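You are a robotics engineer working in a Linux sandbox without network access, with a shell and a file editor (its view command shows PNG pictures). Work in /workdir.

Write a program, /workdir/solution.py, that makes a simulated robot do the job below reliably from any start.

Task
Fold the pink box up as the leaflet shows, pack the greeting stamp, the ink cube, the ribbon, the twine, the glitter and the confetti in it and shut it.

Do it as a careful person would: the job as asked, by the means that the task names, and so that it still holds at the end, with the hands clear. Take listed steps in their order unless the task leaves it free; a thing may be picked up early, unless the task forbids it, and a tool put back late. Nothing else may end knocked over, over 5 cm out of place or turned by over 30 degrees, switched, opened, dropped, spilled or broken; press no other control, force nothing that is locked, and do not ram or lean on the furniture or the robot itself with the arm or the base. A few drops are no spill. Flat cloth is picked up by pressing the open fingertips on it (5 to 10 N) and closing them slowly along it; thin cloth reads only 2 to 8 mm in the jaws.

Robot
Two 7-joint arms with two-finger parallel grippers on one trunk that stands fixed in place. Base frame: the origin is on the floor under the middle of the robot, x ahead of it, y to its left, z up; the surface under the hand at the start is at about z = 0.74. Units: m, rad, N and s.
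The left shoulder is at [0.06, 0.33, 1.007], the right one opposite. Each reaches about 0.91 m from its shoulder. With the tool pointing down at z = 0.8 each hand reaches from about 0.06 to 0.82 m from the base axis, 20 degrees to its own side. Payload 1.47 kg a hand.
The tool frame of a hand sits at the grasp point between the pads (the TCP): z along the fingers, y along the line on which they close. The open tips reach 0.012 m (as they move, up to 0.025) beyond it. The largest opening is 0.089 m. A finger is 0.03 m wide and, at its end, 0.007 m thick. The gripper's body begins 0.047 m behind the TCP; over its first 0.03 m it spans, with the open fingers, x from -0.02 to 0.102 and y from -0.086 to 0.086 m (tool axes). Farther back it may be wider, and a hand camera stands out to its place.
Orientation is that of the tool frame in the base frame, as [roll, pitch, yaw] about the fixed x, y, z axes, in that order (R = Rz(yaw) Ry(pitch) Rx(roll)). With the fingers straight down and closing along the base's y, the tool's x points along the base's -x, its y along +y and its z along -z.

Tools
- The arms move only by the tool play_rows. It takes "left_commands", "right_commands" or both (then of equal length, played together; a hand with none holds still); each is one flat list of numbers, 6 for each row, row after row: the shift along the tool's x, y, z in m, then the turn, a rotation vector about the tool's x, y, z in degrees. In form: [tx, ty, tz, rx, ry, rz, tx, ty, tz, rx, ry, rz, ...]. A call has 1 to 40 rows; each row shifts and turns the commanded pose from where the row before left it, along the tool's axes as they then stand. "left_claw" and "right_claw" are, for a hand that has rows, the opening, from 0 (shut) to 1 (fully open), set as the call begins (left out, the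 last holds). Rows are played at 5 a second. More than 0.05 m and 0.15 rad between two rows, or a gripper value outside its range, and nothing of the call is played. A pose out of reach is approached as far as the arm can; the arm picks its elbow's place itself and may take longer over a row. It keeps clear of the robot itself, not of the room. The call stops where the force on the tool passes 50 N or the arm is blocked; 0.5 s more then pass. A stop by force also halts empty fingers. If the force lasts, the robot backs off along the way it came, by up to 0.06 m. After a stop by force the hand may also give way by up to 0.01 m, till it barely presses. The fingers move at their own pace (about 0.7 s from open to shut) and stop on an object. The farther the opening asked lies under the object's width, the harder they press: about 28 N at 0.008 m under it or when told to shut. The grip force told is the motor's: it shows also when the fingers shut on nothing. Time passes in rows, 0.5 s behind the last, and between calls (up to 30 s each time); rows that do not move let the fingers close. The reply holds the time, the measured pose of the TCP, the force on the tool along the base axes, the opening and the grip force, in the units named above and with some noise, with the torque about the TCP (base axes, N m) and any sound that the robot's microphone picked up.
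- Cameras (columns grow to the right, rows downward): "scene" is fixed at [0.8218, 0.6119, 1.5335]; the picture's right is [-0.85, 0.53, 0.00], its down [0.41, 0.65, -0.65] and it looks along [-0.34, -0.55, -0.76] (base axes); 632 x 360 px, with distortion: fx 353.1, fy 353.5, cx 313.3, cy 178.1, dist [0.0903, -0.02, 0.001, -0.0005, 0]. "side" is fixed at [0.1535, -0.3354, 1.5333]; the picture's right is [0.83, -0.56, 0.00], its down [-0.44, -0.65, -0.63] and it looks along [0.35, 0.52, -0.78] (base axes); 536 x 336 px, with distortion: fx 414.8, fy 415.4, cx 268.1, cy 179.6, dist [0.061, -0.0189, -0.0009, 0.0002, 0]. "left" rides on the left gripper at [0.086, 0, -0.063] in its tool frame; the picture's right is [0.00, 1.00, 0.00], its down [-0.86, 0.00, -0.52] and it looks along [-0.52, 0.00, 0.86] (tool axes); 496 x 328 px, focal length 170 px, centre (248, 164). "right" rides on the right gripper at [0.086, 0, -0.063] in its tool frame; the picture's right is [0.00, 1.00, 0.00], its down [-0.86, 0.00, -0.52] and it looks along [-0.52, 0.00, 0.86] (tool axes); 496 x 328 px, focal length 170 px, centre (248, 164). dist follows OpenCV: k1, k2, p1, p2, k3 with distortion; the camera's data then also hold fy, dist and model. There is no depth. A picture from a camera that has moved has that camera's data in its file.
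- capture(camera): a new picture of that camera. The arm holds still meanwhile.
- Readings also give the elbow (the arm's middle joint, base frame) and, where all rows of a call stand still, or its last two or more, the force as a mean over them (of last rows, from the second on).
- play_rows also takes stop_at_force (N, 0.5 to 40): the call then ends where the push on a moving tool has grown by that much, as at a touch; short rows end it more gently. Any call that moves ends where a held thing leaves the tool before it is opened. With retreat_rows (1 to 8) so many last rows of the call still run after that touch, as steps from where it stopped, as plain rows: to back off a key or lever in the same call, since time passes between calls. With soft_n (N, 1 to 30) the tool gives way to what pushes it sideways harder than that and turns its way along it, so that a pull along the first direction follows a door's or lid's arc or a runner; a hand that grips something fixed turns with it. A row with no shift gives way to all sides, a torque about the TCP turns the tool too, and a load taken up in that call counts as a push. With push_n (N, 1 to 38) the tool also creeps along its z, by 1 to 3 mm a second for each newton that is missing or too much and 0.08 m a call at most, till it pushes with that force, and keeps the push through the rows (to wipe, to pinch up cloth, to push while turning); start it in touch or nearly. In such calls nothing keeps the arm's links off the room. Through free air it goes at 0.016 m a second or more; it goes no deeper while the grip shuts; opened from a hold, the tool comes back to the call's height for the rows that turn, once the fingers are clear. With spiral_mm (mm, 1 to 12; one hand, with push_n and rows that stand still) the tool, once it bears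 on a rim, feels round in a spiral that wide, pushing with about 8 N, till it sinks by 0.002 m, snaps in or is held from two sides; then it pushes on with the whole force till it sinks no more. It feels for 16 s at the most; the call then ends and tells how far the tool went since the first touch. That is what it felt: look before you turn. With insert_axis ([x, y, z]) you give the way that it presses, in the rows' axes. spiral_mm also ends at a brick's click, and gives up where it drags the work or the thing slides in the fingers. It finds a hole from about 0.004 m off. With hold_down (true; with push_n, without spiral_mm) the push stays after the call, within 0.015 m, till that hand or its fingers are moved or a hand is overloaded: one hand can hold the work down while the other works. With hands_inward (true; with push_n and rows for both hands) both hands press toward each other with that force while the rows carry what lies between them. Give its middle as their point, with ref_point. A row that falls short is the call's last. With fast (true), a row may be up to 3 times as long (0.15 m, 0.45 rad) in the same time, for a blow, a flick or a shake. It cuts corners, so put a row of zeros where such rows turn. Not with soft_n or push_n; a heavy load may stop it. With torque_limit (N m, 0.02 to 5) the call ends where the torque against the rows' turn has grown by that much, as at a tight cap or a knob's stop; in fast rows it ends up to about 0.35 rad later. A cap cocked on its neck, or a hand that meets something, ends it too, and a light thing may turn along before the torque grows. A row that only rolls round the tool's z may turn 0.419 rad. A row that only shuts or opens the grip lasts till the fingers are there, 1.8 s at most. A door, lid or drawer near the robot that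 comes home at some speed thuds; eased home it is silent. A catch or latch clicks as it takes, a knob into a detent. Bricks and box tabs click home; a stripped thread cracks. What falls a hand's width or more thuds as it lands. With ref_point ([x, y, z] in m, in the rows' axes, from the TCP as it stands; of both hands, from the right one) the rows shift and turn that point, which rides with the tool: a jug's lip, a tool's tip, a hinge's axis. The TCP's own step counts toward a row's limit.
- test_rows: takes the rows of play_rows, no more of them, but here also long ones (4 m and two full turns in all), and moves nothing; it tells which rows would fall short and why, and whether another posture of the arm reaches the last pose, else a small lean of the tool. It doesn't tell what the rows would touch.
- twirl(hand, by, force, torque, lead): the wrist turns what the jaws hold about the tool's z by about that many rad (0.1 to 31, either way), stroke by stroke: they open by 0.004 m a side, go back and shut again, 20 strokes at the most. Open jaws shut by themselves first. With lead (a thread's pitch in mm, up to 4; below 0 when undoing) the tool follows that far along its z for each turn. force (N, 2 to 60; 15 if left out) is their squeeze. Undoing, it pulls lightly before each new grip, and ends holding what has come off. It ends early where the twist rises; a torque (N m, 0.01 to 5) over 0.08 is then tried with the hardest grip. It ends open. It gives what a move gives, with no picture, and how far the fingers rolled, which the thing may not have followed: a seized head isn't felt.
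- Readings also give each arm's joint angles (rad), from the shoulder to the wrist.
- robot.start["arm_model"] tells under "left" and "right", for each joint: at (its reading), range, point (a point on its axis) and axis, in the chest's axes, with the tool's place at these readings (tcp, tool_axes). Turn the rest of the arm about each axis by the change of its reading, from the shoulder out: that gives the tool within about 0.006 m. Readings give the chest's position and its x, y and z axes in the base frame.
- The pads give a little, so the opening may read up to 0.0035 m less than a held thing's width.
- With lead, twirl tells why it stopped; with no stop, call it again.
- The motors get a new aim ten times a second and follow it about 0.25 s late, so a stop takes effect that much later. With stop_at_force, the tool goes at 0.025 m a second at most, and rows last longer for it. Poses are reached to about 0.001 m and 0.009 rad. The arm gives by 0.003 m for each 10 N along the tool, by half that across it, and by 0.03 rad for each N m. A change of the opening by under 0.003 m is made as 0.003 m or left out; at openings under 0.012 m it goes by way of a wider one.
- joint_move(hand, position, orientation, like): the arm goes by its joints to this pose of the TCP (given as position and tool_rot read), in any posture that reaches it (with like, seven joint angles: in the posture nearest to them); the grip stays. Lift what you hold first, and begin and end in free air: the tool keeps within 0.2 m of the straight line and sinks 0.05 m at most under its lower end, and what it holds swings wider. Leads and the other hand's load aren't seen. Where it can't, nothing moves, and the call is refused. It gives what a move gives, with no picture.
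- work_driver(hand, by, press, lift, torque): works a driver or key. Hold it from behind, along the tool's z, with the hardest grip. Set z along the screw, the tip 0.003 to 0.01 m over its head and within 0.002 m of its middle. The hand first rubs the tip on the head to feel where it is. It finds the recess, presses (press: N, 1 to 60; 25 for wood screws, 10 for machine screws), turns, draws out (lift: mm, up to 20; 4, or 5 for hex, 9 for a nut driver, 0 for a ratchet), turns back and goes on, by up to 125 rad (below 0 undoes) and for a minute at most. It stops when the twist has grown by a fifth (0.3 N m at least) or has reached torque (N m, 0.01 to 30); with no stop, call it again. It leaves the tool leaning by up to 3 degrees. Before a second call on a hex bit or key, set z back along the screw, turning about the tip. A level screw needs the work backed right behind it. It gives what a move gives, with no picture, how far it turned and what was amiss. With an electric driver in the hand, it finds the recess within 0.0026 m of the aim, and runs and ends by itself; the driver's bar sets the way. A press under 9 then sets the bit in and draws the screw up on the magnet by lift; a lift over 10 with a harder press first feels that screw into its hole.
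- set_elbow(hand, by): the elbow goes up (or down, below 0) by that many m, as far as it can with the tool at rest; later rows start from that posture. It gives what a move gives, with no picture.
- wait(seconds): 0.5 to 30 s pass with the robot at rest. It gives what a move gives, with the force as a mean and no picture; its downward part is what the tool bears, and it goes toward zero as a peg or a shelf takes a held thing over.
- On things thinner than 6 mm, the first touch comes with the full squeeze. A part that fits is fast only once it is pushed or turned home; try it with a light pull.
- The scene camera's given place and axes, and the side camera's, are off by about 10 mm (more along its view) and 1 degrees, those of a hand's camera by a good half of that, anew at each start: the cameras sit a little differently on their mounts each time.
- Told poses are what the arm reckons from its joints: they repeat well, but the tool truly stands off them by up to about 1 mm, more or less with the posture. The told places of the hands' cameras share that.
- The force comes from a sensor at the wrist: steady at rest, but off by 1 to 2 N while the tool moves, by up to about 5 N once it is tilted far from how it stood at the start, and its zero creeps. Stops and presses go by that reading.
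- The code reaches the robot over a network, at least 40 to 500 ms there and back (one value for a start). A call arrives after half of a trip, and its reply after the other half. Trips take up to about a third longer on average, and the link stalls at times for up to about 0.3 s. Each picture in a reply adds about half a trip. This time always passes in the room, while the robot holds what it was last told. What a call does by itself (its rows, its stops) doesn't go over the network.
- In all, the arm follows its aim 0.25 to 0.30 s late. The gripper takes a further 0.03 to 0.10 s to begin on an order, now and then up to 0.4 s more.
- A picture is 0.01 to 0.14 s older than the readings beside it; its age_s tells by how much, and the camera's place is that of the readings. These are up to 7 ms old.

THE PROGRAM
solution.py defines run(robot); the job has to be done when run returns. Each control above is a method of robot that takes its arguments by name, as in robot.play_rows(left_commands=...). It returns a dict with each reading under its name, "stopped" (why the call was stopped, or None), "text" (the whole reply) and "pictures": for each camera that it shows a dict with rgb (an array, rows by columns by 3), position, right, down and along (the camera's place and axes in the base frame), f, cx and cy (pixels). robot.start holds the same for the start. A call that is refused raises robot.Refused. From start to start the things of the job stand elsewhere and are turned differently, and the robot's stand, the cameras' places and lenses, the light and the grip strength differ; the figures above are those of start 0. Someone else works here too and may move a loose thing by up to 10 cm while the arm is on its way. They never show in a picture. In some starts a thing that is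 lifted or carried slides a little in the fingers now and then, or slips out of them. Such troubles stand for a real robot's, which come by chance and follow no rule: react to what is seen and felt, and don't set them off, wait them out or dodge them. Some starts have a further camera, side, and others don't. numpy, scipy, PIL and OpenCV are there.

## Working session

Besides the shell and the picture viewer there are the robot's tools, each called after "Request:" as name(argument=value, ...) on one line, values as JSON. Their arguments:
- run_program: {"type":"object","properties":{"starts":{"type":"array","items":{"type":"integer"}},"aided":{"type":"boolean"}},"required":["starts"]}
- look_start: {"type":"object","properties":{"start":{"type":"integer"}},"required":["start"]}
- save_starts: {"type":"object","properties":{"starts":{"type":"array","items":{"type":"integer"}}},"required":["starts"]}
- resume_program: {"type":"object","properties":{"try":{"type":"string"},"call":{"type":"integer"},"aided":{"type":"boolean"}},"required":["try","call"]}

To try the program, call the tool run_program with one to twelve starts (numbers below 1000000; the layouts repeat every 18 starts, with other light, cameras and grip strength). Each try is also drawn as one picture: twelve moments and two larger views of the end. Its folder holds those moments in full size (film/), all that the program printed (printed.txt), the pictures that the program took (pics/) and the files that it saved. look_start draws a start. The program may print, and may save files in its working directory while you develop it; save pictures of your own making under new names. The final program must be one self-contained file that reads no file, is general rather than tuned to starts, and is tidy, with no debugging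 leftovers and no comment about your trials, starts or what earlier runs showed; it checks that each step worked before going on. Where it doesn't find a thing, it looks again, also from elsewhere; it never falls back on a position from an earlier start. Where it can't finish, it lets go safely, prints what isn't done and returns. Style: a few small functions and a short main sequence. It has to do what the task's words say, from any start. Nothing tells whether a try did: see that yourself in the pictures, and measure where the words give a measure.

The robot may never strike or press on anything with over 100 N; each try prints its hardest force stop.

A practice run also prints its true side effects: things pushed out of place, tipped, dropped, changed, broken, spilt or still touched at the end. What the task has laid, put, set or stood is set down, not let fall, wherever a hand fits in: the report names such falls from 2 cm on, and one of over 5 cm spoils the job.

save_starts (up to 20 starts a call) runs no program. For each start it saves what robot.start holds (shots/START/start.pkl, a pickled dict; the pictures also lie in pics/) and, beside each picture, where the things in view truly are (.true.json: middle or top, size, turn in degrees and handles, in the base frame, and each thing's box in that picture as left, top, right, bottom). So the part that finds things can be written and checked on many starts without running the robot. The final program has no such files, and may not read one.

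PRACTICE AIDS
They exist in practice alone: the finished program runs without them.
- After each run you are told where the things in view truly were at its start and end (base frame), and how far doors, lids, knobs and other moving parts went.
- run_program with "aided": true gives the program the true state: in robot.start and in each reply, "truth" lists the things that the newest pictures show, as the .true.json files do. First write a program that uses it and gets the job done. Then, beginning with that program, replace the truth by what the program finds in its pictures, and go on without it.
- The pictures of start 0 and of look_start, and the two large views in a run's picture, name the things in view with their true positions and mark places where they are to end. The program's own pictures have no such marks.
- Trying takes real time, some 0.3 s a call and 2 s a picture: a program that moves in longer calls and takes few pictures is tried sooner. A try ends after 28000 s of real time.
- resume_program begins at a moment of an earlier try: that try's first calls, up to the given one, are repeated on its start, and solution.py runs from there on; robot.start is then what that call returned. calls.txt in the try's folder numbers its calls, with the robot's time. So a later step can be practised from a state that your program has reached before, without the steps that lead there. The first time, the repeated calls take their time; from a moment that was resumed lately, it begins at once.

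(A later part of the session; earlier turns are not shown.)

```bash
cd /workdir; cat src/e_place.py src/f_fold.py
```

```text
# ---------------------------------------------------------------- finding the blank and making room for it

SURVEY = [{LEFT: (400, 300, 1120, 200), RIGHT: (400, -50, 1100, 180)},
          {LEFT: (450, 220, 1000, 270), RIGHT: (500, -150, 1000, 90)},
          {LEFT: (550, 320, 1020, 0), RIGHT: (520, 0, 1020, 0)},
          {LEFT: (500, 400, 1070, 80), RIGHT: (480, 60, 960, -80)}]
MOUNTS = {(hand, i): 6 if i < 3 else 0.6 for hand in HANDS for i in range(6)}
MIDDLE = np.array([0, 45, 0])

# What a stage needs: the place that suits the arms, the front line that must lie on the table, and
# the right half of the outline that the card and the fingers sweep.
FOLDING = (462, 187, -86), -105, [(105, -185), (175, -125), (175, 120), (145, 220), (90, 290), (0, 290)]
ON_LID = (393, 187, -86), 40, [(115, -75), (115, 60), (165, 170), (165, 220), (150, 315), (0, 325)]
PACKING = (405, 180, -86), -78, [(115, -75), (115, 120), (110, 280), (0, 290)]


def survey_poses(rig, station):
    return {hand: rig.local((np.array(at[:3], float), tool(at[3]))) for hand, at in SURVEY[station].items()}


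def survey(rig):
    """Find the blank and its surroundings, and how the cameras sit on the hands."""
    for hand, pose in survey_poses(rig, 0).items():
        rig.jump(hand, pose)
    for _ in range(3):
        views = []
        for station in range(len(SURVEY)):
            rig.travel(survey_poses(rig, station))
            views += [rig.view(hand) for hand in HANDS]
        box = search(views[:2], rig.box, range(0, 360, 20))
        box = fit(views, box, {'x': 50, 'y': 50, 'yaw': 10, **MOUNTS}, (6, 6, 3, 3, 1.5, 1.5, 1.5))
        if misfit(views, box) < 0.05:
            rig.box, rig.table = {**box, 'yaw': wrap(box['yaw'] + 86) - 86}, Table(views, box)
            return
    raise Failed('the flat box was not found')


def on_table(places, points):
    """Box-frame points in the base frame, for any array of places (x, y, yaw)."""
    x, y, yaw = np.moveaxis(np.asarray(places, float)[..., None], -2, 0)
    u, v = np.asarray(points, float).T[:2]
    return np.stack([x + u * cos(yaw) - v * sin(yaw), y + u * sin(yaw) + v * cos(yaw)], -1)


def place_of(box):
    return np.array([box[k] for k in PLACE])


def place_cost(table, stage, places):
    ideal, front, half = stage
    board, tall, _ = table.room(on_table(places, rim_points(half + mirrored(half)[::-1])))
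    edge = table.room(on_table(places, [(-102, front), (102, front)]))[2]
    cramped = np.maximum(10 - np.minimum(board, tall), 0).max(-1) + np.maximum(-edge, 0).max(-1)
    return (((places - np.array(ideal)) / [30, 25, 7]) ** 2).sum(-1) + 4 * cramped


def best_place(table, stage):
    places = np.array(list(product(range(330, 520, 5), range(150, 320, 5), range(-94, -68, 2))))
    return places[place_cost(table, stage, places).argmin()]


def about(places, point):
    """Places told by another point of the box instead of its origin."""
    return np.concatenate([on_table(places, [point])[..., 0, :], places[..., 2:]], -1)


def slide_way(start, ends, count):
    """Places along straight strokes, the blank turning about its middle."""
    start, ends = about(start, MIDDLE), about(ends, MIDDLE)
    return about(start + (ends - start)[..., None, :] * np.linspace(0, 1, count)[:, None], -MIDDLE)


def edge_grips():
    """Pairs of opposite points on the blank's edge, the left hand's first."""
    pairs = [((-149, y), (149, y)) for y in (20, -40)] + [((x, -165), (x, 275)) for x in (-15, 15)]
    return [np.array(pair[::order], float) for pair in pairs for order in (1, -1)]


def stance_suits(table, hand, grip, stance, way):
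    """For each stroke, whether the hand can follow its point of the grip."""
    (mine, other), (side, lean) = grip[::-SIGN[hand]], stance
    out = (mine - other) / np.linalg.norm(mine - other)
    across = np.array([-out[1], out[0]])
    finger = on_table(way, [mine + out * a + across * b for a in (0, 16) for b in (-15, 15)])
    body = on_table(way, [mine + out * 55, mine + across * (side * 105 + lean), mine - across * side * 40])
    wrists = on_table(way, [mine + out * 7 + across * 260 * sin(lean), other]) - SHOULDER[hand][:2]
    arm, neighbour = np.moveaxis(wrists, -2, 0)
    reach = np.linalg.norm(arm, axis=-1)
    nearest = arm * np.clip((arm * neighbour).sum(-1) / reach ** 2, 0, 1)[..., None]
    bearing = heading(np.moveaxis(arm, -1, 0))
    uncrossed = SIGN[hand] * wrap(heading(np.moveaxis(neighbour, -1, 0)) - bearing) > 0
    board, _, edge = table.room(finger)
    return ((board.min(-1) > 6) & (edge.min(-1) > 5) & (table.room(body)[1].min(-1) > 15)
            & (reach > 230) & (reach < 695) & (np.abs(wrap(way[..., 2] + heading(side * across) - bearing)) < 145)
            & uncrossed & (np.linalg.norm(neighbour - nearest, axis=-1) > 165)).all(-1)


def plan_stroke(table, start, goal):
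    """The two-handed stroke that brings the blank nearest to goal: its end, grip and stances."""
    offsets = product(range(-120, 121, 20), range(-40, 201, 20), np.linspace(0, start[2] - goal[2], 13))
    ends = about(about(goal, MIDDLE) + np.array(list(offsets)), -MIDDLE)
    hull = cv2.convexHull(np.vstack(list(SLABS.values()))[:, :2].astype(np.float32))[:, 0]
    room = np.minimum(*table.room(on_table(slide_way(start, ends, 13), rim_points(hull, 30)))[:2]).min(-1)
    ends = ends[(room >= np.minimum(room[:, :1] - 2, 15)).all(1)]
    ways, miss = slide_way(start, ends, 13), np.linalg.norm((ends - goal) * [1, 1, 8], axis=1)
    stances, best, least = [(side, lean) for lean in (0, 16, -16) for side in (1, -1)], None, np.inf
    for grip in edge_grips():
        suits = np.array([[stance_suits(table, hand, grip, s, ways) for s in stances] for hand in HANDS])
        misses = np.where(suits.any(1).all(0), miss, np.inf)
        if misses.min(initial=np.inf) < least - 1:
            least, i = misses.min(), misses.argmin()
            best = ends[i], grip, {hand: stances[k] for hand, k in zip(HANDS, suits[..., i].argmax(1))}
    if least > np.linalg.norm((start - goal) * [1, 1, 8]) - 5:
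        raise Failed('there is no room to move the flat box')
    return best


def moved_to(rig, pose, place):
    """A box-frame pose, carried along as the box goes to another place."""
    origin, B = box_frame(dict(zip(PLACE, place)))
    return rig.local((origin + B @ pose[0], B @ pose[1]))


def slide_blank(rig, end, grip, stances):
    """Clamp the blank's edges between the outer pads of both hands and slide it, the fingers off the table."""
    points = dict(zip(HANDS, np.insert(grip, 2, 0, 1)))
    across = (points[RIGHT] - points[LEFT]) / np.linalg.norm(grip[1] - grip[0])

    def beside(hand, gap, z):
        out, (side, lean) = SIGN[hand] * across, stances[hand]
        R = rot(np.cross(Z, out), 6) @ tool(heading(out) + 90 * side, lean, heading(out) + 90)
        return tip_at(points[hand] + out * gap + (z + 15 * sin(abs(lean))) * Z, R, 44, out)

    rig.travel({hand: beside(hand, 7, 110) for hand in HANDS}, dict.fromkeys(HANDS, 44))
    if rig.look(HANDS) > 10:
        return
    rig.move({hand: [beside(hand, 7, z) for z in (110, 14, 7)] for hand in HANDS})
    floor = {hand: rig.touch(hand, beside(hand, 7, -4)) - 4 for hand in HANDS}
    rig.move({hand: [beside(hand, gap, floor[hand] + z) for gap, z in ((7, 0.5), (-2, 0.5), (-5, 1.5), (-5, 4))]
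              for hand in HANDS}, step=3)
    start = place_of(rig.box)
    way = slide_way(start, end, int(np.abs((end - start) / [12, 12, 3]).max()) + 3)
    rig.move({hand: [moved_to(rig, beside(hand, -5, floor[hand] + 4), p) for p in way] for hand in HANDS})
    rig.box.update(zip(PLACE, end))
    rig.move({hand: [beside(hand, gap, floor[hand] + z) for gap, z in ((-2, 2), (6, 2), (6, 130))] for hand in HANDS})


def place_blank(rig):
    """Bring the blank to where both hands can work on it, its front towards the robot."""
    for _ in range(9):
        goal, here = best_place(rig.table, FOLDING), place_of(rig.box)
        if place_cost(rig.table, FOLDING, here) < place_cost(rig.table, FOLDING, goal) + 1.5 or (
                np.abs(here - goal) < [6, 6, 2]).all():
            return
        slide_blank(rig, *plan_stroke(rig.table, here, goal))
        rig.travel(survey_poses(rig, 2))
        rig.look(HANDS)
    raise Failed('the flat box could not be moved into place')


# ---------------------------------------------------------------- folding

def other(hand):
    return LEFT if hand == RIGHT else RIGHT


def corner_at(point, R):
    """The pose with the lowest corner of the shut fingers at point."""
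    down = -np.sign(R[2, :2]) * (np.abs(R[2, :2]) > 0.02)
    return tip_at(point - R[:, :2] @ (down * [15, 7]), R)


def expect(rig, name, low, high):
    if not low <= rig.box[name] <= high:
        raise Failed(f'the {name} stands at {rig.box[name]:.0f} degrees')


def hold_card(rig, hand, spot, R, ready):
    """Press the card on the table with one hand, while the other waits at `ready` and watches."""
    above = [corner_at(np.array([*spot, z]), R) for z in (110, 14, 8, -4)]
    for _ in range(3):
        rig.approach({hand: above[0], other(hand): ready}, {hand: 0})
        rig.go(hand, above[:3])
        rig.touch(hand, above[3], 3)
        rig.bear_down(hand)
        if rig.look([other(hand)]) < 15:
            return
        rig.let_up(hand)
    raise Failed('the box could not be held down')


def lift_edge(rig, hand, finger, out, length, force, opening):
    """Press a fingertip against the edge of a flat panel and swing it up, then take it lower and stand it upright.

    finger(r, z) is the pose with the finger's face r from the hinge and its tip z over the table.
    """
    rig.go(hand, [finger(length + 7, z) for z in (70, 12, 6)], opening)
    floor = rig.touch(hand, finger(length + 7, -4)) - 5
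    r = length - force / 1.7
    rig.go(hand, [finger(length + 7, floor), finger(r, floor)], step=4)
    r -= np.clip((force + 1 - out @ rig.force(hand)) / 1.7, -2, 3)
    rig.go(hand, [finger(r * cos(a), floor + r * sin(a) + 3 * min(a / 8, 1))
                  for a in (0, 2, 4, 6, 9, 12, 16, 20, 25, 30, 36, 42, 48, 55)])
    rig.go(hand, [finger(0.8 * length, 0.8 * length), finger(length + 7, 20), finger(length + 7, floor + 3)], step=12)
    rig.go(hand, [finger((length - 4) * cos(a), floor + max(length * sin(a) - 11, 2)) for a in range(13, 91, 7)], step=6)


def raise_side(rig, hand):
    out = SIGN[hand] * X
    R = tool(90, 4, heading(out))

    def finger(r, z):
        return tip_at(out * (101.5 + r) + z * Z, R, 62, out)

    lift_edge(rig, hand, finger, out, 47.5, 12, 62)
    rig.go(hand, [finger(*p) for p in ((-11.5, 34), (-21.5, 33), (-28, 29), (-32, 24))], step=12)
    rig.dwell(4)
    rig.go(hand, [finger(*p) for p in ((-1.5, 40), (23.5, 44), (33.5, 80))], step=15)
    rig.go(hand, [finger(50, 120)])


def bend_ear(rig, hand, out, crease):
    """Swing an ear in with one finger; to crease it, shut the jaws over it and the side."""
    inward = -SIGN[hand] * X
    hinge = -101.5 * inward + 63.3 * out + 8 * Z

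    def pad(a):
        return (38 * (cos(a) * out + sin(a) * inward) - 1.5 * (cos(a) * inward - sin(a) * out)
                - 7 * inward * np.clip((100 - a) / 20, 0, 1))

    def pose(a, opening=49):
        return tip_at(hinge + pad(a), tool(90), opening, inward, -15 * out[1])

    def sweep(a, b):
        rig.go(hand, [pose(k) for k in np.linspace(a, b, abs(b - a) // 12 + 2)], 49)

    rig.go(hand, [shifted(pose(-42), 70 * Z), pose(-42)], 49)
    sweep(-42, 125 if crease else 100)
    for a in (142, 158, 172, 150) if crease else ():
        gap = pad(a) @ inward + 1.5
        rig.go(hand, [pose(a, gap)] * 2, gap)
    sweep(*((125, 80) if crease else (100, 30)))
    rig.nudge(hand, 70 * Z)


def fold_side(rig, hand):
    """One side up and its ears in. The front ear is left to spring against the front wall."""
    s, side = SIGN[hand], hand + ' side'
    ready = tip_at([s * 130, 0, 130], tool(90))
    hold_card(rig, other(hand), (-s * 62, 0), tool(90 + 90 * s, 16, 90 + 90 * s), ready)
    for _ in range(3):
        raise_side(rig, hand)
        rig.look([hand], {side: (0, 25, 50, 75)})
        if rig.box[side] > 60:
            break
    expect(rig, side, 60, 100)
    bend_ear(rig, hand, Y, True)
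    bend_ear(rig, hand, -Y, False)
    rig.let_up(other(hand))
    rig.go(hand, [ready])
    rig.look(HANDS, {hand + ' back ear': (0, 45, 90), hand + ' front ear': (0, 50)})
    expect(rig, hand + ' back ear', 65, 125)
    expect(rig, hand + ' front ear', 25, 80)


def start_front_crease(rig):
    """Lift the box by its sides and tip it on its nose, which bends the front panel up a little.

    The left hand keeps its side and holds the box down.
    """
    grips = {LEFT: tip_at([-101.5, -3, 16], tool(90, 32, 90), 3), RIGHT: tip_at([101.5, -3, 14], tool(90, 18, 90), 3)}
    rig.jump(LEFT, shifted(grips[LEFT], [-4, 0, 130]), [-0.5, 0.3, 0.6, 1.85, -0.15, 1.55])
    rig.approach({hand: shifted(grips[hand], [4 * s, 0, 100]) for hand, s in SIGN.items()}, dict.fromkeys(HANDS, 36))
    rig.move({hand: [shifted(grips[hand], [4 * s, 0, z]) for z in (70, 0)] for hand, s in SIGN.items()})
    rig.move({hand: [grips[hand]] * 2 for hand in HANDS}, dict.fromkeys(HANDS, 12))
    grips[LEFT] = shifted(grips[LEFT], (rig.touch(LEFT, shifted(grips[LEFT], -12 * Z)) - 12) * Z)
    rig.move({hand: [grips[hand]] * 3 for hand in HANDS}, dict.fromkeys(HANDS, 0))

    def held(hand, flare, pitch, lift=3):
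        flared = turned(grips[hand], np.array([SIGN[hand] * 101.5, 0, 1.5]), Y, SIGN[hand] * flare)
        return shifted(turned(flared, np.array([0, -66.6, 1.5]), X, pitch), lift * Z)

    way = [(0, 0), (7, 0), (14, 0), (21, 3), *((28, a) for a in range(7, 43, 7)), (25, 49), (21, 55), (14, 55),
           (7, 55), (0, 55), *((0, a) for a in range(49, 0, -7)), (0, 0, 0)]
    rig.move({hand: [held(hand, *w) for w in way] for hand in HANDS})
    rig.grip(RIGHT, 40)
    rig.nudge(RIGHT, 130 * Z, rows=4)
    rig.pressing[LEFT] = -12 * Z
    rig.nudge(LEFT, -12 * Z, rows=3)
    rig.keep_pushing(LEFT, 28)
    rig.box.update({'left side': 90, 'left front ear': 78, 'front wall': 14})


def roll_front(rig):
    """With shut fingers, roll the front panel up, over the ears and down inside, and hold it there."""
    def finger(y, z, lean):
        return tip_at([15, y, z], rot(X, lean) @ tool(0, 2, 0))

    def rolled(a):
        lean, r, top = np.interp(a, [80, 120], [15, 0]), np.interp(a, [70, 110], [32, 38]), np.clip(a - 12, 0, 97)
        off = 1.5 + 7 * abs(cos(a + lean))
        return finger(-65 + 6.6 * sin(top) + r * sin(a) - off * cos(a),
                      48 + 6.6 * cos(top) + r * cos(a) + off * sin(a), lean)

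    rig.jump(RIGHT, finger(-187, 140, 15), [2.3, 0.5, -1.2, 2.1, 0.4, 0.8])
    rig.go(RIGHT, [finger(-187, 100, 15)], 0)
    rig.look([RIGHT], {'front wall': (0, 14, 28)})
    rig.go(RIGHT, [finger(-187, 100, 15), finger(-187, 8, 15)])
    rig.go(RIGHT, [finger(y, z, 15) for y, z in ((-171, 8), (-147, 36), (-127, 56), (-102, 76))] + [rolled(0)], step=12)
    rig.go(RIGHT, [rolled(a) for a in range(0, 101, 10)])
    for _ in range(4):
        rig.go(RIGHT, [rolled(a) for a in (90, 80, 90, 100, 110, 100, 90, 100, 110)])  # the ears slip under the fold
        if not rig.go(RIGHT, [rolled(a) for a in range(110, 161, 5)], stop_at_force=12):
            break
        rig.go(RIGHT, [rolled(a) for a in (120, 110, 100)])
    else:
        raise Failed('an ear is in the way of the inner wall')
    rig.dwell(2)
    rig.box.update({'front wall': 90, 'wall top': 95, 'inner wall': 45, 'right side': 90,
                    'left front ear': 90, 'right front ear': 90})
    rig.look(HANDS)
    for y, z, lean in ((-44, 12, -4), (-45, 5, -12), (-48, 1, -16)):
        rig.go(RIGHT, [finger(y + 7 * cos(lean), z + 7 * sin(lean), lean)], step=3)
    rig.pressing[RIGHT] = -11 * Z
    rig.nudge(RIGHT, -6 * Z)
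    rig.keep_pushing(RIGHT, 25)


def lock_front(rig):
    """Pinch the inner wall to the front wall at its foot, then press its tabs into their slots."""
    R = tool(180, 8, 180)

    def jaws(y, z, opening):
        return tip_at([-81, y, z], R, opening, -Y, 15)

    rig.let_up(LEFT, 30)
    rig.nudge(LEFT, [-100, -40, 110] * np.ones(3))
    rig.jump(LEFT, shifted(jaws(-73, 200, 46), -110 * X))
    rig.go(LEFT, [shifted(jaws(-73, 95, 46), -15 * X)], 46)
    rig.look([LEFT])
    for _ in range(3):
        rig.go(LEFT, [jaws(-73, z, 46) for z in (80, 80, 80, 14, 8)], 46)
        floor = rig.touch(LEFT, jaws(-73, -2, 46)) - 1.7
        for opening in (27, 22, 17, 12, 7, 0):
            rig.go(LEFT, [jaws(-68.1, floor, max(opening, 12))] * 3, opening)
        rig.grip(LEFT, 20)
        rig.go(LEFT, [jaws(-73, floor + 1, 30)] * 2, 30)
        rig.nudge(LEFT, 65 * Z)
        rig.go(LEFT, [tip_at([-81, -61, z], R, along=15) for z in (62, 58)], 0)
        rig.touch(LEFT, tip_at([-81, -61, 40], R, along=15), 3)
        for _ in range(4):
            if rig.clicks < 2:
                rig.nudge(LEFT, -2.5 * Z)
        rig.nudge(LEFT, 30 * Z)
        if rig.clicks >= 2:
            break
    rig.go(LEFT, [tip_at([-170, -60, 170], R)])
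    rig.let_up(RIGHT)
    rig.box.update({'wall top': 80, 'inner wall': 98})
    if rig.clicks < 2:
        raise Failed('the tabs did not click into their slots')


def take_front_wall(rig, pitch):
    """Grip the front wall with the left hand. Gives the hand's pose for any pitch of the tray."""
    grip = tip_at([-44, -63.3, 9], tool(0, 25, 180), 9, along=-15)

    def pose(a, lift=0):
        return shifted(turned(grip, BACK_HINGE, X, -a), lift * Z)

    for _ in range(3):
        rig.approach({LEFT: backed(pose(pitch), 110)}, {LEFT: 40})
        rig.go(LEFT, [backed(pose(pitch), 110), pose(pitch)])
        rig.grip(LEFT, 0)
        if 6 < rig.opening(LEFT) < 15:
            return pose
        rig.grip(LEFT, 40)
        rig.go(LEFT, [backed(pose(pitch), 110)])
    raise Failed('the front wall could not be gripped')


def drag_box(rig, grip, stage):
    end, start = best_place(rig.table, stage), place_of(rig.box)
    way = np.linspace(start, end, int(np.abs((end - start) / [20, 20, 3]).max()) + 2)
    rig.go(LEFT, [moved_to(rig, grip, place) for place in way])
    rig.box.update(zip(PLACE, end))


def raise_back_wall(rig):
    """Stand the tray up on its back wall. It then rests tilted, on the lid."""
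    rig.travel({RIGHT: tip_at([160, -60, 170], tool(0))})
    rig.jump(LEFT, tip_at([-100, -63, 170], tool(0, 25, 180)))
    pose = take_front_wall(rig, 0)
    drag_box(rig, pose(0, 2), ON_LID)
    rig.go(LEFT, [pose(a, 2) for a in range(8, 89, 8)])
    rig.dwell(3)
    rig.go(LEFT, [pose(a, 1) for a in range(80, 47, -8)])
    rig.grip(LEFT, 35)
    rig.go(LEFT, [backed(pose(48), 80)])
    rig.box.update({'on lid': 1, 'back wall': 39})


def crease_lid_panel(rig, hand, name, place, R, force, fold, rest):
    """Swing a wing or the flap up with shut fingers and over to `fold`, from where it springs to `rest`."""
    _, out, distance, _ = PANELS[name]
    hinge = out * distance + place

    def finger(r, z, aside=0):
        return tip_at(hinge + out * r + z * Z + aside * X + 7 * R[:, 1] * np.sign(R[:, 1] @ out), R,
                      along=15 * np.sign(-R[2, 0]) * (abs(R[2, 0]) > 0.02))

    def over(a):
        return finger(27 * cos(a) + 1.5 * sin(a), 1.5 + 27 * sin(a) - 1.5 * cos(a), -20 * out[1])

    for _ in range(3):
        lift_edge(rig, hand, finger, out, 38, force, 0)
        rig.go(hand, [over(a) for a in np.linspace(90, fold, (fold - 90) // 9 + 2)], step=6)
        rig.dwell(3)
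        rig.go(hand, [over(a) for a in np.linspace(fold, 50, 8)])
        rig.nudge(hand, out * 15 + 90 * Z)
        rig.look([hand], {name: (0, rest / 2, rest)})
        if rig.box[name] > rest / 2:
            break
    expect(rig, name, rest - 25, rest + 25)


def crease_lid(rig):
    rig.travel({LEFT: tip_at([-130, 150, 200], tool(90, 10, 180)), RIGHT: tip_at([190, -40, 200], tool(45))})
    hold_card(rig, LEFT, (-45, 192), tool(180, 16, 180), tip_at([150, 195, 130], tool(90)))
    crease_lid_panel(rig, RIGHT, 'right wing', 195 * Y, rot(X, 14) @ tool(90, 2, 180), 12, 158, 88)
    rig.let_up(LEFT)
    hold_card(rig, RIGHT, (15, 170), tool(270, 28, 0), tip_at([-150, 195, 130], tool(90)))
    crease_lid_panel(rig, LEFT, 'left wing', 195 * Y, tool(90, 2, 0), 12, 158, 88)
    rig.travel({LEFT: tip_at([-60, 290, 100], tool(180, 8, 180))})
    crease_lid_panel(rig, LEFT, 'flap', -22 * X, rot(X, 2) @ tool(180, 8, 180), 15, 108, 56)
    rig.let_up(RIGHT)


def set_tray_down(rig):
    rig.move({LEFT: [tip_at([-100, 200, 200], tool(90, 10, 180))],
              RIGHT: [tip_at([170, 120, 170], tool(270, 10, 0)), tip_at([190, -60, 170], tool(270))]})
    rig.look([LEFT], {'back wall': (30, 39, 48)})
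    pitch = rig.box['back wall']
    pose = take_front_wall(rig, pitch)
    rig.go(LEFT, [pose(a) for a in np.linspace(pitch, 0, 7)])
    rig.box['on lid'] = 0
    drag_box(rig, pose(0, 1), PACKING)
    rig.go(LEFT, [pose(0)] * 2, 35)
    rig.go(LEFT, [backed(pose(0), 110)])
    rig.look([LEFT], {'back wall': (30, 39, 48)})
```

```bash
cd /workdir; cat src/g_pack.py src/h_shut.py dev.py x_truth.py; cat sm.py
```

```text
# ---------------------------------------------------------------- the supplies

# name: (width in the jaws, length, turns that look alike, colour of the top, place in the box)
ITEMS = {'greeting stamp': (28, 44, 180, (-0.1, 0.2), (4, -22)),
         'ink cube': (34, 34, 90, (0.6, -0.4), (-4, 27)),
         'ribbon': (48, 48, 0, (-0.05, 0.4), (-59, -22)),
         'twine': (48, 48, 0, (-0.5, 0.2), (59, 27)),
         'glitter': (40, 40, 0, (-0.03, 0.16), (63, -22)),
         'confetti': (40, 40, 0, (-0.03, 0.16), (-63, 27))}
WHITE = np.array([0.13, -0.25])
ITEM_HEIGHT, BOARD_HEIGHT = 19, 8


def top_kernels(name, yaw):
    """Masks for an item's top: its face, and its rim weighted by the direction in which that runs."""
    width, length, symmetry = ITEMS[name][:3]
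    dx, dy = np.indices((61, 61)) - 30.
    if symmetry:
        u, v = np.abs(dx * cos(yaw) + dy * sin(yaw)) - length / 2, np.abs(dy * cos(yaw) - dx * sin(yaw)) - width / 2
        outside, normal = np.maximum(u, v), yaw + 90 * (v > u)
    else:
        outside, normal = np.hypot(dx, dy) - width / 2, heading([dx, dy])
    rim, face = np.exp(-outside ** 2), outside < 2
    return face / face.sum(), rim * cos(2 * normal) / rim.sum(), rim * sin(2 * normal) / rim.sum()


def locate(view, mounts, name, middle, radius, height, others=()):
    """The best match near `middle` for an item whose top is that high: its score, place and yaw."""
    offsets = np.indices((2 * radius + 61,) * 2).transpose(1, 2, 0) - radius - 30.
    grid = np.insert(offsets + middle[:2], 2, TABLE_Z + height, 2)
    colours = view.sample(np.dstack([view.magenta, -view.blue - 0.65 * view.magenta]), grid, mounts) - WHITE
    picture = np.dstack([view.sample(np.log(view.rgb + 25.), grid, mounts), colours[..., 0]])
    gx, gy = np.gradient(cv2.GaussianBlur(picture, (0, 0), 1), axis=(0, 1))
    strength = (gx ** 2 + gy ** 2).sum(2) + 0.07 ** 2
    edges = (gx ** 2 - gy ** 2).sum(2) / strength, 2 * (gx * gy).sum(2) / strength
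    symmetry, tint = ITEMS[name][2], np.array(ITEMS[name][3])
    seen = cv2.filter2D(colours, -1, top_kernels(name, 0)[0])
    pale = tint @ tint < 0.04  # the jars of glitter and confetti, which are handled alike
    depth = np.clip(seen @ tint / (tint @ tint), -0.15 if pale else 0.5, 1.3)  # glare washes the colour out
    penalty = np.linalg.norm(seen - depth[..., None] * tint, axis=2) * (2 if pale else 1)
    penalty += (np.linalg.norm(offsets, axis=2) > radius)
    for place in others:
        penalty += np.linalg.norm((grid - place)[..., :2], axis=2) < 20
    matches = []
    for yaw in range(0, symmetry or 1, 4):
        score = sum(cv2.filter2D(e, -1, k) for e, k in zip(edges, top_kernels(name, yaw)[1:])) - penalty
        matches.append((score.max(), grid[np.unravel_index(score.argmax(), score.shape)], yaw))
    return max(matches, key=lambda match: match[0])


def in_box(rig, place):
    return (np.abs(rig.local((place, np.eye(3)))[0][:2]) < [101, 66]).all()


def packed_places(rig):
    return [rig.world((np.array([*ITEMS[name][4], 0]), np.eye(3)))[0] for name in rig.packed]


def sight(rig, view, name, middle, radius):
    """The item's place (the middle of its top) and yaw, or None. How high its top is depends on where it lies."""
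    _, place, _ = locate(view, rig.box, name, middle, radius, BOARD_HEIGHT + ITEM_HEIGHT, packed_places(rig))
    floor = 3 if in_box(rig, place) else BOARD_HEIGHT * (rig.table.room(place)[0] < 6)
    score, place, yaw = locate(view, rig.box, name, place, 10, floor + ITEM_HEIGHT, packed_places(rig))
    return (place, yaw) if score > 0.53 else None


def overlooking(rig, point, turn, height=210):
    """A pose of the right hand for a look at point, the camera `turn` from the arm's heading."""
    arm = (point - SHOULDER[RIGHT]) * [1, 1, 0]
    camera, reach = heading(arm) + turn, np.linalg.norm(arm)
    over = SHOULDER[RIGHT] + arm * np.clip(reach, 330, 660) / reach + 25 * rot(Z, camera) @ X
    return rig.local(tip_at([*over[:2], TABLE_Z + height], tool(camera)))


def find_item(rig, name):
    """Look over the board, the box and the table between them; note every loose item that is seen."""
    board, box = rig.table.board, box_frame(rig.box)[0]
    for turn in (110, 20):
        for point in (board, box, (board + box) / 2):
            rig.travel({RIGHT: overlooking(rig, point, turn)}, {RIGHT: FULL_OPENING})
            view = rig.view(RIGHT)
            for item in ITEMS.keys() - rig.packed:
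                rig.loose[item] = sight(rig, view, item, point, 150) or rig.loose.get(item)
            if rig.loose[name]:
                return
    raise Failed(f'the {name} was not found')


def plan_grasp(rig, name):
    """The width and the hand's orientation that keep it clear of its neighbours and within reach."""
    (place, yaw), (width, length, symmetry) = rig.loose[name], ITEMS[name][:3]
    arm = (place - SHOULDER[RIGHT])[:2]
    lean = max(np.linalg.norm(arm) - 690, 0) / 4.5
    things = packed_places(rig) + [seen[0] for item, seen in rig.loose.items() if seen and item != name]
    card = np.vstack(box_slabs(rig.box))

    def gap(points, obstacles):
        return np.linalg.norm((points[:, None] - np.reshape(obstacles, (-1, 3)))[..., :2], axis=2).min(initial=999)

    options = []
    for turn in range(0, 360, 90 if symmetry else 15):
        camera, jaws = yaw + turn, length if turn % 180 else width
        wrist, R = wrap(camera - heading(arm)), tool(camera)
        fingers = place + np.array(list(product((-14, 0, 14), (jaws / 2 + 14, -jaws / 2 - 14), [0]))) @ R.T
        body = place + np.array([(105, 0, 0), (0, 70, 0), (0, -70, 0)]) @ R.T
        cramped = [32 - gap(fingers, things), 12 - gap(fingers, card[card[:, 2] > TABLE_Z + 10]),
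                   40 - gap(body, card[card[:, 2] > TABLE_Z + 60]), 25 - rig.table.room(body)[1].min()]
        cost = (np.maximum(cramped, 0).sum() + abs(wrist - 90) / 30 + (jaws - width) / 8
                + 100 * (abs(wrist) > 150) + 3 * lean * (1 - abs(cos(wrist))))
        tilt = -np.clip(lean / cos(wrist), -18, 18) if abs(cos(wrist)) > 0.4 else 0
        options.append((cost, jaws, camera - rig.box['yaw'], tilt))
    return min(options)[1:]


def pick_up(rig, name):
    """Take the item from above. Tells the width and the hand's tilt, or None if it has to be found anew."""
    for _ in range(3):
        width, camera, tilt = plan_grasp(rig, name)
        place, yaw = rig.loose[name]
        top = rig.local((place, np.eye(3)))[0]
        rig.travel({RIGHT: tip_at([*top[:2], 100], tool(camera, tilt, camera), width)}, {RIGHT: width + 40})
        seen = rig.loose[name] = sight(rig, rig.view(RIGHT), name, place, 80)
        if not seen:
            return None
        if np.linalg.norm(seen[0] - place) < 15 and abs(wrap(4 * (seen[1] - yaw))) < 30:
            break
    top, R = rig.local((seen[0], np.eye(3)))[0], tool(camera, tilt, camera)
    opening = width + (10 if in_box(rig, place) else 20)

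    def tips(z):
        return tip_at([*top[:2], z + 15 * sin(abs(tilt))], R, opening)

    rig.loose[name] = None
    rig.go(RIGHT, [tips(90), tips(top[2] + (32 if in_box(rig, place) else 8))], opening)
    if not rig.go(RIGHT, [tips(top[2] - 12)], step=4, stop_at_force=3) and rig.touch(RIGHT, tips(-5)) < 20:
        rig.nudge(RIGHT, (tip_length(width) - tip_length(opening) + 2.5) * Z)
        rig.grip(RIGHT, width - 8)
        if abs(rig.opening(RIGHT) - width) < 5:
            return width, tilt
        rig.grip(RIGHT, opening)
    rig.go(RIGHT, [tips(100)])
    return None


def put_in(rig, name, width, tilt):
    """Carry the item low over the side wall and set it down in its place. Tells whether it got there."""
    R = tool(270, tilt, 270)

    def at(x, y, z):
        return tip_at([x, y, z + 15 * sin(abs(tilt))], R, width)

    p, Q = rig.pose(RIGHT)
    rig.go(RIGHT, [(np.array([*p[:2], at(0, 0, 64)[0][2]]), Q)])
    if p[0] > 150:
        rig.travel({RIGHT: at(190, np.clip(p[1], -30, 10), 64)})
    spot = ITEMS[name][4]
    for _ in range(3):
        rig.approach({RIGHT: at(*spot, 64)})
        rig.go(RIGHT, [at(*spot, 64)])
        if rig.opening(RIGHT) < width - 5:
            return False
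        if not rig.go(RIGHT, [at(*spot, 14)], step=4, stop_at_force=3):
            rig.touch(RIGHT, at(*spot, -3))
            arrived = rig.opening(RIGHT) > width - 5
            rig.grip(RIGHT, width + 7)
            rig.go(RIGHT, [at(*spot, 90), at(190, 0, 100)])
            return arrived
        rig.go(RIGHT, [at(*spot, 64)])
    raise Failed(f'there is no room for the {name}')


def pack_item(rig, name):
    for _ in range(6):
        if not rig.loose.get(name):
            find_item(rig, name)
        grasp = pick_up(rig, name)
        if grasp and put_in(rig, name, *grasp):
            rig.packed.add(name)
            rig.box['packed'] = 1
            return
    raise Failed(f'the {name} could not be packed')


def pack(rig):
    rig.travel({LEFT: tip_at([-200, 60, 200], tool(90, 10, 180))})
    for name in ITEMS:
        pack_item(rig, name)


# ---------------------------------------------------------------- shutting the lid

def on_lid(angle, along, inside=0):
    """(y, z) of a point of the lid, which has been turned by `angle` on the upright back wall."""
    return np.array([66.6 - along * sin(angle) - inside * cos(angle), 48.6 + along * cos(angle) - inside * sin(angle)])


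def shut_lid(rig):
    """The left hand's open jaws bring the lid over; the right hand backs the box, then tucks the flap in."""
    def right(y, z):
        return tip_at([0, y, z], rot(X, 25) @ tool(270), along=-15)

    def left(y, z, lean):
        Q = rot(X, -lean)
        return tip_at(np.array([0, y, z]) + 7 * Q @ Y, Q @ tool(180), 69, -Y)

    def raising(a, gap=0):
        lean = np.interp(a, [35, 90], [6, 35])
        return left(68.1 + 171 * cos(a) + gap - 22 * sin(lean), 171 * sin(a) - 22 * cos(lean), lean)

    def lowering(a):
        return left(*on_lid(a, np.interp(a, [0, 60], [100, 72]), -1.5), np.interp(a, [0, 40, 68], [35, 35, 26]))

    def tucking(a):
        r = 28 - (a - 45) / 20
        return right(*on_lid(68, 122.9 + r * cos(a) + 1.5 * sin(a), r * sin(a) - 1.5 * cos(a)))

    rig.approach({LEFT: left(225, 170, 0), RIGHT: right(-75, 130)}, {LEFT: 69, RIGHT: 0},
                 {'back wall': (28, 35, 42)})
    start = rig.box['back wall']
    rig.go(RIGHT, [right(-75, 130), right(-75, 40), right(-68.5, 40)])
    rig.go(LEFT, [left(235, 170, 0), raising(start, 22)])
    rig.go(LEFT, [raising(a) for a in np.linspace(start, 90, 12)])
    rig.go(LEFT, [lowering(a) for a in (*range(15, 61, 5), 64, 68)])
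    rig.go(RIGHT, [right(-100, 45), right(-100, 95), *(tucking(a) for a in range(45, 111, 5))])
    rig.nudge(RIGHT, [0, 8, 1] * np.ones(3), rows=3)
    rig.nudge(LEFT, -10 * Z, rows=3)
    rig.nudge(RIGHT, -30 * Y + 10 * Z, rows=3)
    rig.nudge(LEFT, -14 * Z, rows=5)
    rig.dwell(2)
    rig.nudge(LEFT, 5 * Y + 20 * Z, rows=4)
    rig.move({LEFT: [tip_at([0, 100, 190], tool(180))], RIGHT: [right(-120, 170)]})
    rig.box.update({'back wall': 90, 'lid': 90, 'flap': 90, 'left wing': 90, 'right wing': 90})
    rig.look(HANDS, {'lid': (45, 60, 75, 90)})
    expect(rig, 'lid', 82, 110)


# ---------------------------------------------------------------- the job

STEPS = {'find the flat box': survey,
         'move it into place': place_blank,
         'fold the left side': lambda rig: fold_side(rig, LEFT),
         'fold the right side': lambda rig: fold_side(rig, RIGHT),
         'start the front crease': start_front_crease,
         'roll the front wall over': roll_front,
         'lock the front wall': lock_front,
         'raise the back wall': raise_back_wall,
         'crease the wings and the flap': crease_lid,
         'set the tray down': set_tray_down,
         'pack the supplies': pack,
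         'shut the lid': shut_lid}


# ================= development harness
import pickle, zlib, base64, time, traceback
LOG=open('log.txt','w')
def log(*a): print(*a,file=LOG,flush=True)
f0=lambda v:','.join('%d'%round(x) for x in v)
SHORT={'pink box '+k:''.join(w[0] for w in k.replace('left wing','l l w').replace('right wing','r l w').replace('flap','l f').split()) for k in PANELS}
class Dev(Rig):
    def __init__(s,robot,n=0):
        s.n=n; s.T={}; s.ang={}; s.q={}; s.pos={}; s.cpu=time.process_time()
        if 'left_position' not in robot.start:
            robot.start.update(robot.wait(seconds=0.5)); s.n+=1
        Rig.__init__(s,robot); s.truth(robot.start)
    def true_place(s):
        t=s.T.get('pink box')
        if not t: return None
        c=np.array(t['centre'])*1000; a=t['yaw']
        if (t['tilt'] or 0)>5:
            if 'pink box back wall' not in s.now: return None
            c=np.array(s.T['pink box back wall']['pivot'])*1000-rot(Z,a)@[0,66.6,0]
        return np.array([c[0],c[1],a])
    def off(s):
        p=s.true_place()
        if p is None or 'pink box' not in s.now: return ''
        d=rot(Z,-s.box['yaw'])@[p[0]-s.box['x'],p[1]-s.box['y'],0]; t=s.T['pink box']['tilt']
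        return '[%s|%d%s]'%(f0(d[:2]),round(wrap(p[2]-s.box['yaw'])),' t%d'%t if t else '')
    def truth(s,r):
        o=[]; s.now=set()
        for t in sorted(r.get('truth',[]),key=lambda t:t['name']):
            s.T[t['name']]=t; s.now.add(t['name'])
            if 'now' in t:
                k=''.join(w[0] for w in t['name'].split()[2:])
                if abs(t['now']-s.ang.get(k,0))>2.5: s.ang[k]=t['now']; o.append('%s=%.0f'%(k,t['now']))
            elif t['name'] in ITEMS:
                c=np.array(t['centre'])*1000
                if t['name'] in s.pos and np.linalg.norm(c-s.pos[t['name']])>3: o.append('%s(%s)'%(t['name'][:3],f0(s.local((c,np.eye(3)))[0])))
                if t['name'] not in s.pos or np.linalg.norm(c-s.pos[t['name']])>3: s.pos[t['name']]=c
        return ' '.join(o)
    def call(s,name,**a):
        s.n+=1; Rig.call(s,name,**a); o=[str(s.n)]
        for h in HANDS:
            if h+'_commands' in a or a.get('hand')==h:
                p,R=s.local(s.measured(h)); e=p-s.pose(h)[0]; q=np.array(s.last[h+'_joint angles'])
                o+=[h[0].upper(),f0(p+R[:,2]*tip_length(s.opening(h)))]
                if name=='play_rows' and np.linalg.norm(e)>2.5 and not s.last['stopped']: o.append('e'+f0(e))
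                an=np.degrees(np.linalg.norm(turn_between(R,s.pose(h)[1])))
                if name=='play_rows' and an>3 and not s.last['stopped']: o.append('a%d'%an)
                if np.linalg.norm(s.force(h))>2.5: o.append('F'+f0(s.force(h)))
                if h+'_claw' in a: o.append('w%.0f'%s.opening(h))
                if np.abs(q-s.q.get(h,99))[:6].max()>0.6: s.q[h]=q; o.append('q'+','.join('%.1f'%x for x in q))
        if name=='wait': o.append('wait')
        o.append(s.truth(s.last)); off=s.off()
        if off and off!=getattr(s,'lastoff',0): o.append(off); s.lastoff=off
        extra=[l[:130] for l in s.last['text'].split('\n') if l and not l.startswith(('left_','right_','chest','time_s','stops so far')) and 'allow a turn' not in l and 'changed by as much' not in l]
        if s.last['stopped']: o.append('STOP' if 'stop_at_force' in a and 'limit' not in s.last['stopped'] else 'STOP '+s.last['stopped'][:70]); extra=[l for l in extra if not l.startswith('stopped')]
        log(' '.join(x for x in o+extra if x))
    def view(s,camera):
        r=s.robot.capture(camera=camera); s.n+=1; s.pend=getattr(s,'pend','')[-30:]+' %d%s %s'%(s.n,camera[0].upper(),s.truth(r))
        v=View(camera,r['pictures'][camera],s.colours.get(camera)); s.colours[camera]=v.table; s.seen=(getattr(s,'seen',[])+[v])[-2:]
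        pickle.dump((camera,dict(r['pictures'][camera]),dict(s.box),dict(s.ang),s.true_place(),dict(s.T),v.table),open('shot_%03d.pkl'%s.n,'wb'))
        return v
    def look(s,hands,angles=None):
        t=time.process_time()
        if getattr(type(s.robot),'mock',0):
            for k,v in (angles or {}).items(): s.box[k]=v[-1] if k!='back wall' else 39
            return 0
        try: d=Rig.look(s,hands,angles)
        except Failed: log('  LOOK FAILED',s.pend,s.off(),'mis %.3f'%misfit(s.seen[-len(hands):],s.box)); s.pend=''; raise
        log('  look',s.pend,'d%.0f'%d,s.off(),'mis %.3f'%misfit(s.seen[-len(hands):],s.box),*['%s:%.0f'%(k,s.box[k]) for k in angles or {}],'%.1fs'%(time.process_time()-t)); s.pend=''; s.lastoff=s.off()
        return d
    def save(s,k):
        d={a:v for a,v in s.__dict__.items() if a not in('robot','last','table','seen','shots')}; d['table']=s.table and s.table.__dict__
        open('state_%d.pkl'%k,'wb').write(zlib.compress(pickle.dumps(d)))
_sight=sight
def sight(rig,view,name,middle,radius):
    r=_sight(rig,view,name,middle,radius)
    if radius<100 or not r: log('  sight',rig.n,name[:4],r and name in rig.T and (f0((r[0]-np.array(rig.T[name]['centre'])*1000)[:2]),round(r[0][2]-740),round(wrap(4*(r[1]-rig.T[name]['yaw']))/4) if ITEMS[name][2] else ''))
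    return r
def run(robot):
    rig=Dev(robot,RESUME_CALL); first=RESUME_STEP
    if STATE:
        n=rig.n; d=pickle.loads(zlib.decompress(base64.b64decode(STATE))); t=d.pop('table'); rig.__dict__.update(d); rig.box.setdefault('packed',0); rig.n=n; rig.truth(robot.start)
        rig.table=Table.__new__(Table); rig.table.__dict__.update(t)
    for k,(name,step) in list(enumerate(STEPS.items()))[first:LAST_STEP+1]:
        rig.save(k); log('== %d %s (call %d, t=%.0f) at %s'%(k,name,rig.n,rig.last['time_s'],f0(place_of(rig.box))),rig.off())
        try: step(rig)
        except Exception as e:
            log('FAILED',repr(e),'' if isinstance(e,Failed) else traceback.format_exc()); print('FAILED',k,name,e,'call',rig.n)
            for c in ('scene','left','right'): robot.capture(camera=c)
            return
    rig.save(k+1); log('== end (call %d, t=%.0f)'%(rig.n,rig.last['time_s']),rig.off()); print('DONE')

def _survey(rig):
    import glob,sys
    for hand, pose in survey_poses(rig, 0).items(): rig.jump(hand, pose)
    n=int(sys.argv[1])%18
    d=[d for d in sorted(glob.glob('/workdir/runs/*/state_1.pkl')) if int(d.split('start')[1].split('/')[0])%18==n][-1]
    s=pickle.loads(zlib.decompress(open(d,'rb').read())); t=Table.__new__(Table); t.__dict__.update(s['table']); rig.table=t; rig.box.update(s['box'])
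    for k in range(4): rig.travel(survey_poses(rig,k))
STEPS['find the flat box']=_survey
def _touch(s,hand,pose,force=2):
    s.go(hand,[shifted(pose,4*Z)],step=1.5); return 4
Dev.touch=_touch
_o=Dev.opening
Dev.opening=lambda s,h: 9.6 if _o(s,h)<1 and s.box['inner wall']>90 else _o(s,h)+8*(h==RIGHT and s.box['flap']>0)
_c=Dev.call
def _call(s,name,**a): _c(s,name,**a); s.clicks=2
Dev.call=_call
Dev.view=lambda s,c: None
Dev.save=lambda s,k: print('-- step',k,place_of(s.box).round()) if k in(2,5,6,8,10,11) else 0
def sight(rig,view,name,middle,radius):
    t=rig.T[name]; return np.array(t['centre'])*1000+10*Z,t['yaw']
"sm.py RUN: short account of each start"
import sys,glob,re
for d in sorted(glob.glob('/workdir/runs/%s*'%sys.argv[1])):
    try: L=open(d+'/log.txt').read().split('\n')
    except OSError: print(d,'no log'); continue
    out=[]
    for l in L:
        m=re.match(r'== (\w+) .*\(call (\d+), t=(\d+)\)(?: at (\S+))?',l)
        if m: out.append('|%s@%s'%(m[1],m[2])+(' '+m[4] if m[1] in('1','2','8','10') else '')); continue
        n=l.split()[0] if l.strip() else ''
        if 'FAILED' in l or 'limit' in l or 'reach' in l or 'thud' in l or 'blocked' in l: out.append('\n   !'+l[:170]+'\n'); continue
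        m=re.match(r'\s+look (.*) d(\d+) (?:\[(-?\d+),(-?\d+)\|(-?\d+).*\])? ?mis (\S+)(.*) \S+s',l)
        if m:
            n=re.findall(r'(\d+)[LR]',m[1])[-1]
            if int(m[2])>7 or float(m[6])>0.07 or (m[3] and (max(abs(int(m[3])),abs(int(m[4])))>3 or abs(int(m[5]))>1)): out.append('look%s:d%s[%s,%s|%s]%s'%(n,m[2],m[3],m[4],m[5],m[6]))
            if m[7].strip(): out.append('('+''.join(w[0] if w[0].isalpha() and ':' not in w else w[0]+w[w.find(':')+1:] for w in m[7].split())+')')
            continue
        if 'sight' in l and ('None' in l or any(abs(int(x))>5 for x in re.findall(r"'(-?\d+),(-?\d+)'",l)[0:1] for x in x)): out.append(re.sub(r'\s+',' ',l)); continue
        for f in re.findall(r' F(-?\d+),(-?\d+),(-?\d+)',l):
            if max(abs(int(f[0])),abs(int(f[1])))>19 or abs(int(f[2]))>33: out.append('%s:F%s'%(n,','.join(f)))
        if 'left the tool' in l: out.append(n+':left')
    print('##',d.split('_')[-1],' '.join(out))
```

```bash
cd /workdir; cat mock.py; ls runs | tail -40; nproc
```

```text
"""Dry run: ideal motion, hand-hand clearance, rough IK."""
import numpy as np, pickle, json, glob, sys, runpy
from scipy.spatial.transform import Rotation as Ro
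def tiplen(w): return 12+np.sqrt(55**2-(35.465-(88.8-w)/2)**2)-42.04
def hand_boxes(w):
    L=tiplen(w); B=[]
    for s in (1,-1):
        B.append(((0,s*(w/2+3.5),L-12),(15,3.5,12))); B.append(((0,s*(w/2+6),L-34),(15,6,10)))
        B.append(((0,s*(w/2+14),L-49),(17,14,7))); B.append(((0,s*(w/2+22),L-68),(19,20,12)))
    B+= [((0,0,-85),(22,max(52,w/2+28),18)),((0,0,-120),(38,50,35)),((0,0,-215),(48,48,65)),((88,0,-66),(17,22,18)),((55,0,-95),(25,6,18))]
    return np.array([b[0] for b in B],float),np.array([b[1] for b in B],float)
G=np.array([[a,b,c] for a in(-1,0,1) for b in (-1,0,1) for c in (-1,0,1)])
def hand_pts(p,R,w):
    c,h=hand_boxes(w); return p+(c[:,None]+G*h[:,None]).reshape(-1,3)@R.T
def hand_dist(P,p,R,w):
    c,h=hand_boxes(w); q=np.abs(((P-p)@R)[:,None]-c)-h
    return (np.linalg.norm(np.maximum(q,0),axis=2)+np.minimum(q.max(2),0)).min()
class Arm:
    def __init__(s,m,chest):
        s.q0=np.array(m['at']); s.q=s.q0.copy(); s.pt=np.array(m['point'])+chest; s.ax=np.array(m['axis']); s.ax/=np.linalg.norm(s.ax,axis=1)[:,None]
        s.tcp=np.array(m['tcp'])+chest; s.R=np.array(m['tool_axes']).T; s.rng=np.array(m['range'])
    def fk(s,q):
        R=np.eye(3); t=np.zeros(3); P=[];A=[]
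        for i in range(7):
            p=R@s.pt[i]+t; a=R@s.ax[i]; P.append(p); A.append(a)
            Q=Ro.from_rotvec(a*(q[i]-s.q0[i])).as_matrix(); R=Q@R; t=Q@(t-p)+p
        return R@s.tcp+t,R@s.R,np.array(P),np.array(A)
    def jac(s,q):
        p,R,P,A=s.fk(q); return np.vstack([np.cross(A,p-P).T,A.T])
    def ik(s,p,R,n=12):
        for it in range(n):
            x,Q,P,A=s.fk(s.q); e=np.r_[p-x,0.2*Ro.from_matrix(R@Q.T).as_rotvec()]
            if np.linalg.norm(e)<3e-4 and it>0: break
            J=np.vstack([np.cross(A,x-P).T,0.2*A.T]); Ji=J.T@np.linalg.inv(J@J.T+(1e-4+e@e)*np.eye(6))
            mid=s.rng.mean(1); u=(s.q-mid)/(s.rng[:,1]-mid)
            up=np.zeros(7)
            s.q=np.clip(s.q+Ji@e+(np.eye(7)-Ji@J)@(-0.3*u**9),s.rng[:,0],s.rng[:,1])
        return np.linalg.norm(e)*1000
class Mock:
    class Refused(Exception): pass
    mock=True
    def __init__(s,n):
        s.start=pickle.load(open(f'shots/{n}/start.pkl','rb'))
        s.truth=list({t['name']:t for f in glob.glob(f'shots/{n}/pics/*.true.json') for t in json.load(open(f))['things']}.values())
        s.start['truth']=s.truth; s.t=0; s.n=0
        s.P={h:(np.array(s.start[h+'_position']),Ro.from_euler('xyz',s.start[h+'_tool_rot']).as_matrix()) for h in('left','right')}
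        s.w={'left':88.8,'right':88.8}; s.arm={h:Arm(s.start['arm_model'][h],np.array(s.start['chest position'])) for h in s.P}
    def reply(s,stopped=None):
        r={'time_s':s.t,'stopped':stopped,'text':'','truth':s.truth,'pictures':s.start['pictures']}
        for h,(p,R) in s.P.items():
            r.update({h+'_position':list(p),h+'_tool_rot':list(Ro.from_matrix(R).as_euler('xyz')),h+'_force':[0,0,0],h+'_torque':[0,0,0],h+'_grip_width':s.w[h]/1000,h+'_finger_force':0,h+'_joint angles':list(s.arm[h].q)})
        return r
    def play_rows(s,**k):
        s.n+=1
        rows={h:np.reshape(k[h+'_commands'],(-1,6)) for h in s.P if h+'_commands' in k}; n=len(next(iter(rows.values()))); assert n<=40
        for h in rows:
            if h+'_claw' in k: s.w[h]=88.8*k[h+'_claw']
            assert np.linalg.norm(rows[h][:,:3],axis=1).max()<=0.05 and np.radians(np.linalg.norm(rows[h][:,3:],axis=1).max())<=0.15
        md=1e9; ma=1e9; m6=9; me=0; stop=None; mz=1e9
        for i in range(n):
            for h in rows:
                p,R=s.P[h]; p=p+R@rows[h][i,:3]; R=R@Ro.from_rotvec(np.radians(rows[h][i,3:])).as_matrix()
                pts=hand_pts(p*1000,R,s.w[h]); z=pts[:,2].min()-740
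                if 'stop_at_force' in k and z<0: p=p-[0,0,z/1000]; stop='force'; z=0
                mz=min(mz,pts[((pts-p*1000)@R)[:,2]<-25][:,2].min()-740)
                s.P[h]=(p,R); me=max(me,s.arm[h].ik(p,R))
            (p,R),(q,Q)=s.P['left'],s.P['right']
            md=min(md,hand_dist(hand_pts(p*1000,R,s.w['left']),q*1000,Q,s.w['right']),hand_dist(hand_pts(q*1000,Q,s.w['right']),p*1000,R,s.w['left']))
            s.t+=0.2
            L=[]
            for h in s.P:
                x,Q,P,A=s.arm[h].fk(s.arm[h].q); w=P[4]+A[4]*((P[5]-P[4])@A[4]); f=P[6]+A[6]*((x-P[6])@A[6]-0.27)
                pl=np.array([P[1],P[3],w-A[4]*0.2,w,f,x-Q[:,2]*0.15])*1000; L.append(np.vstack([np.linspace(a,b,8) for a,b in zip(pl,pl[1:])]))
                if h in rows: m6=min(m6,s.arm[h].q[5])
                if h=='left': s.wall=max(getattr(s,'wall',0),L[-1][:,1].max())
            ma=min(ma,np.linalg.norm(L[0][:,None]-L[1],axis=2).min()-100)
            if stop: break
        s.t+=0.75
        if md<15 or me>2 or mz<8 or ma<25 or 0<m6<0.15: print(f'   !! call {s.n}: arms {ma:.0f} q6 {m6:.2f} hands {md:.0f} ik {me:.0f} bodyz {mz:.0f}',[(h,s.arm[h].q.round(1).tolist()) for h in rows] if me>2 else '')
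        return s.reply(stop)
    def joint_move(s,hand,position,orientation,like):
        s.n+=1; s.t+=4; R=Ro.from_euler('xyz',orientation).as_matrix(); s.P[hand]=(np.array(position),R); s.arm[hand].q=np.array(like,float)
        e=s.arm[hand].ik(np.array(position),R,60); print('   joint_move',hand,s.arm[hand].q.round(1),'err %.0f'%e); return s.reply()
    def capture(s,camera): s.n+=1; return s.reply()
    def wait(s,seconds): s.n+=1; s.t+=seconds; return s.reply()
    def test_rows(s,**k): return {'text':'every row is in reach'}
if __name__=='__main__':
    m=Mock(int(sys.argv[1])); runpy.run_path(sys.argv[2] if len(sys.argv)>2 else 'solution.py')['run'](m); print('sim time %.0f'%m.t,'calls',m.n,'wall %.0f'%m.wall)
030_start22
031_start22
032_start22
033_start22
034_start22
035_start22
036_start22
037_start0
037_start1
037_start2
037_start3
037_start4
037_start5
037_start6
037_start7
037_start8
038_start22
039_start22
040_start22
041_start22
042_start18
042_start19
042_start21
042_start30
042_start33
042_start34
043_start18
043_start19
043_start21
043_start30
043_start33
043_start34
044_start18
044_start20
044_start21
044_start23
044_start24
044_start27
044_start31
044_start35
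2
```

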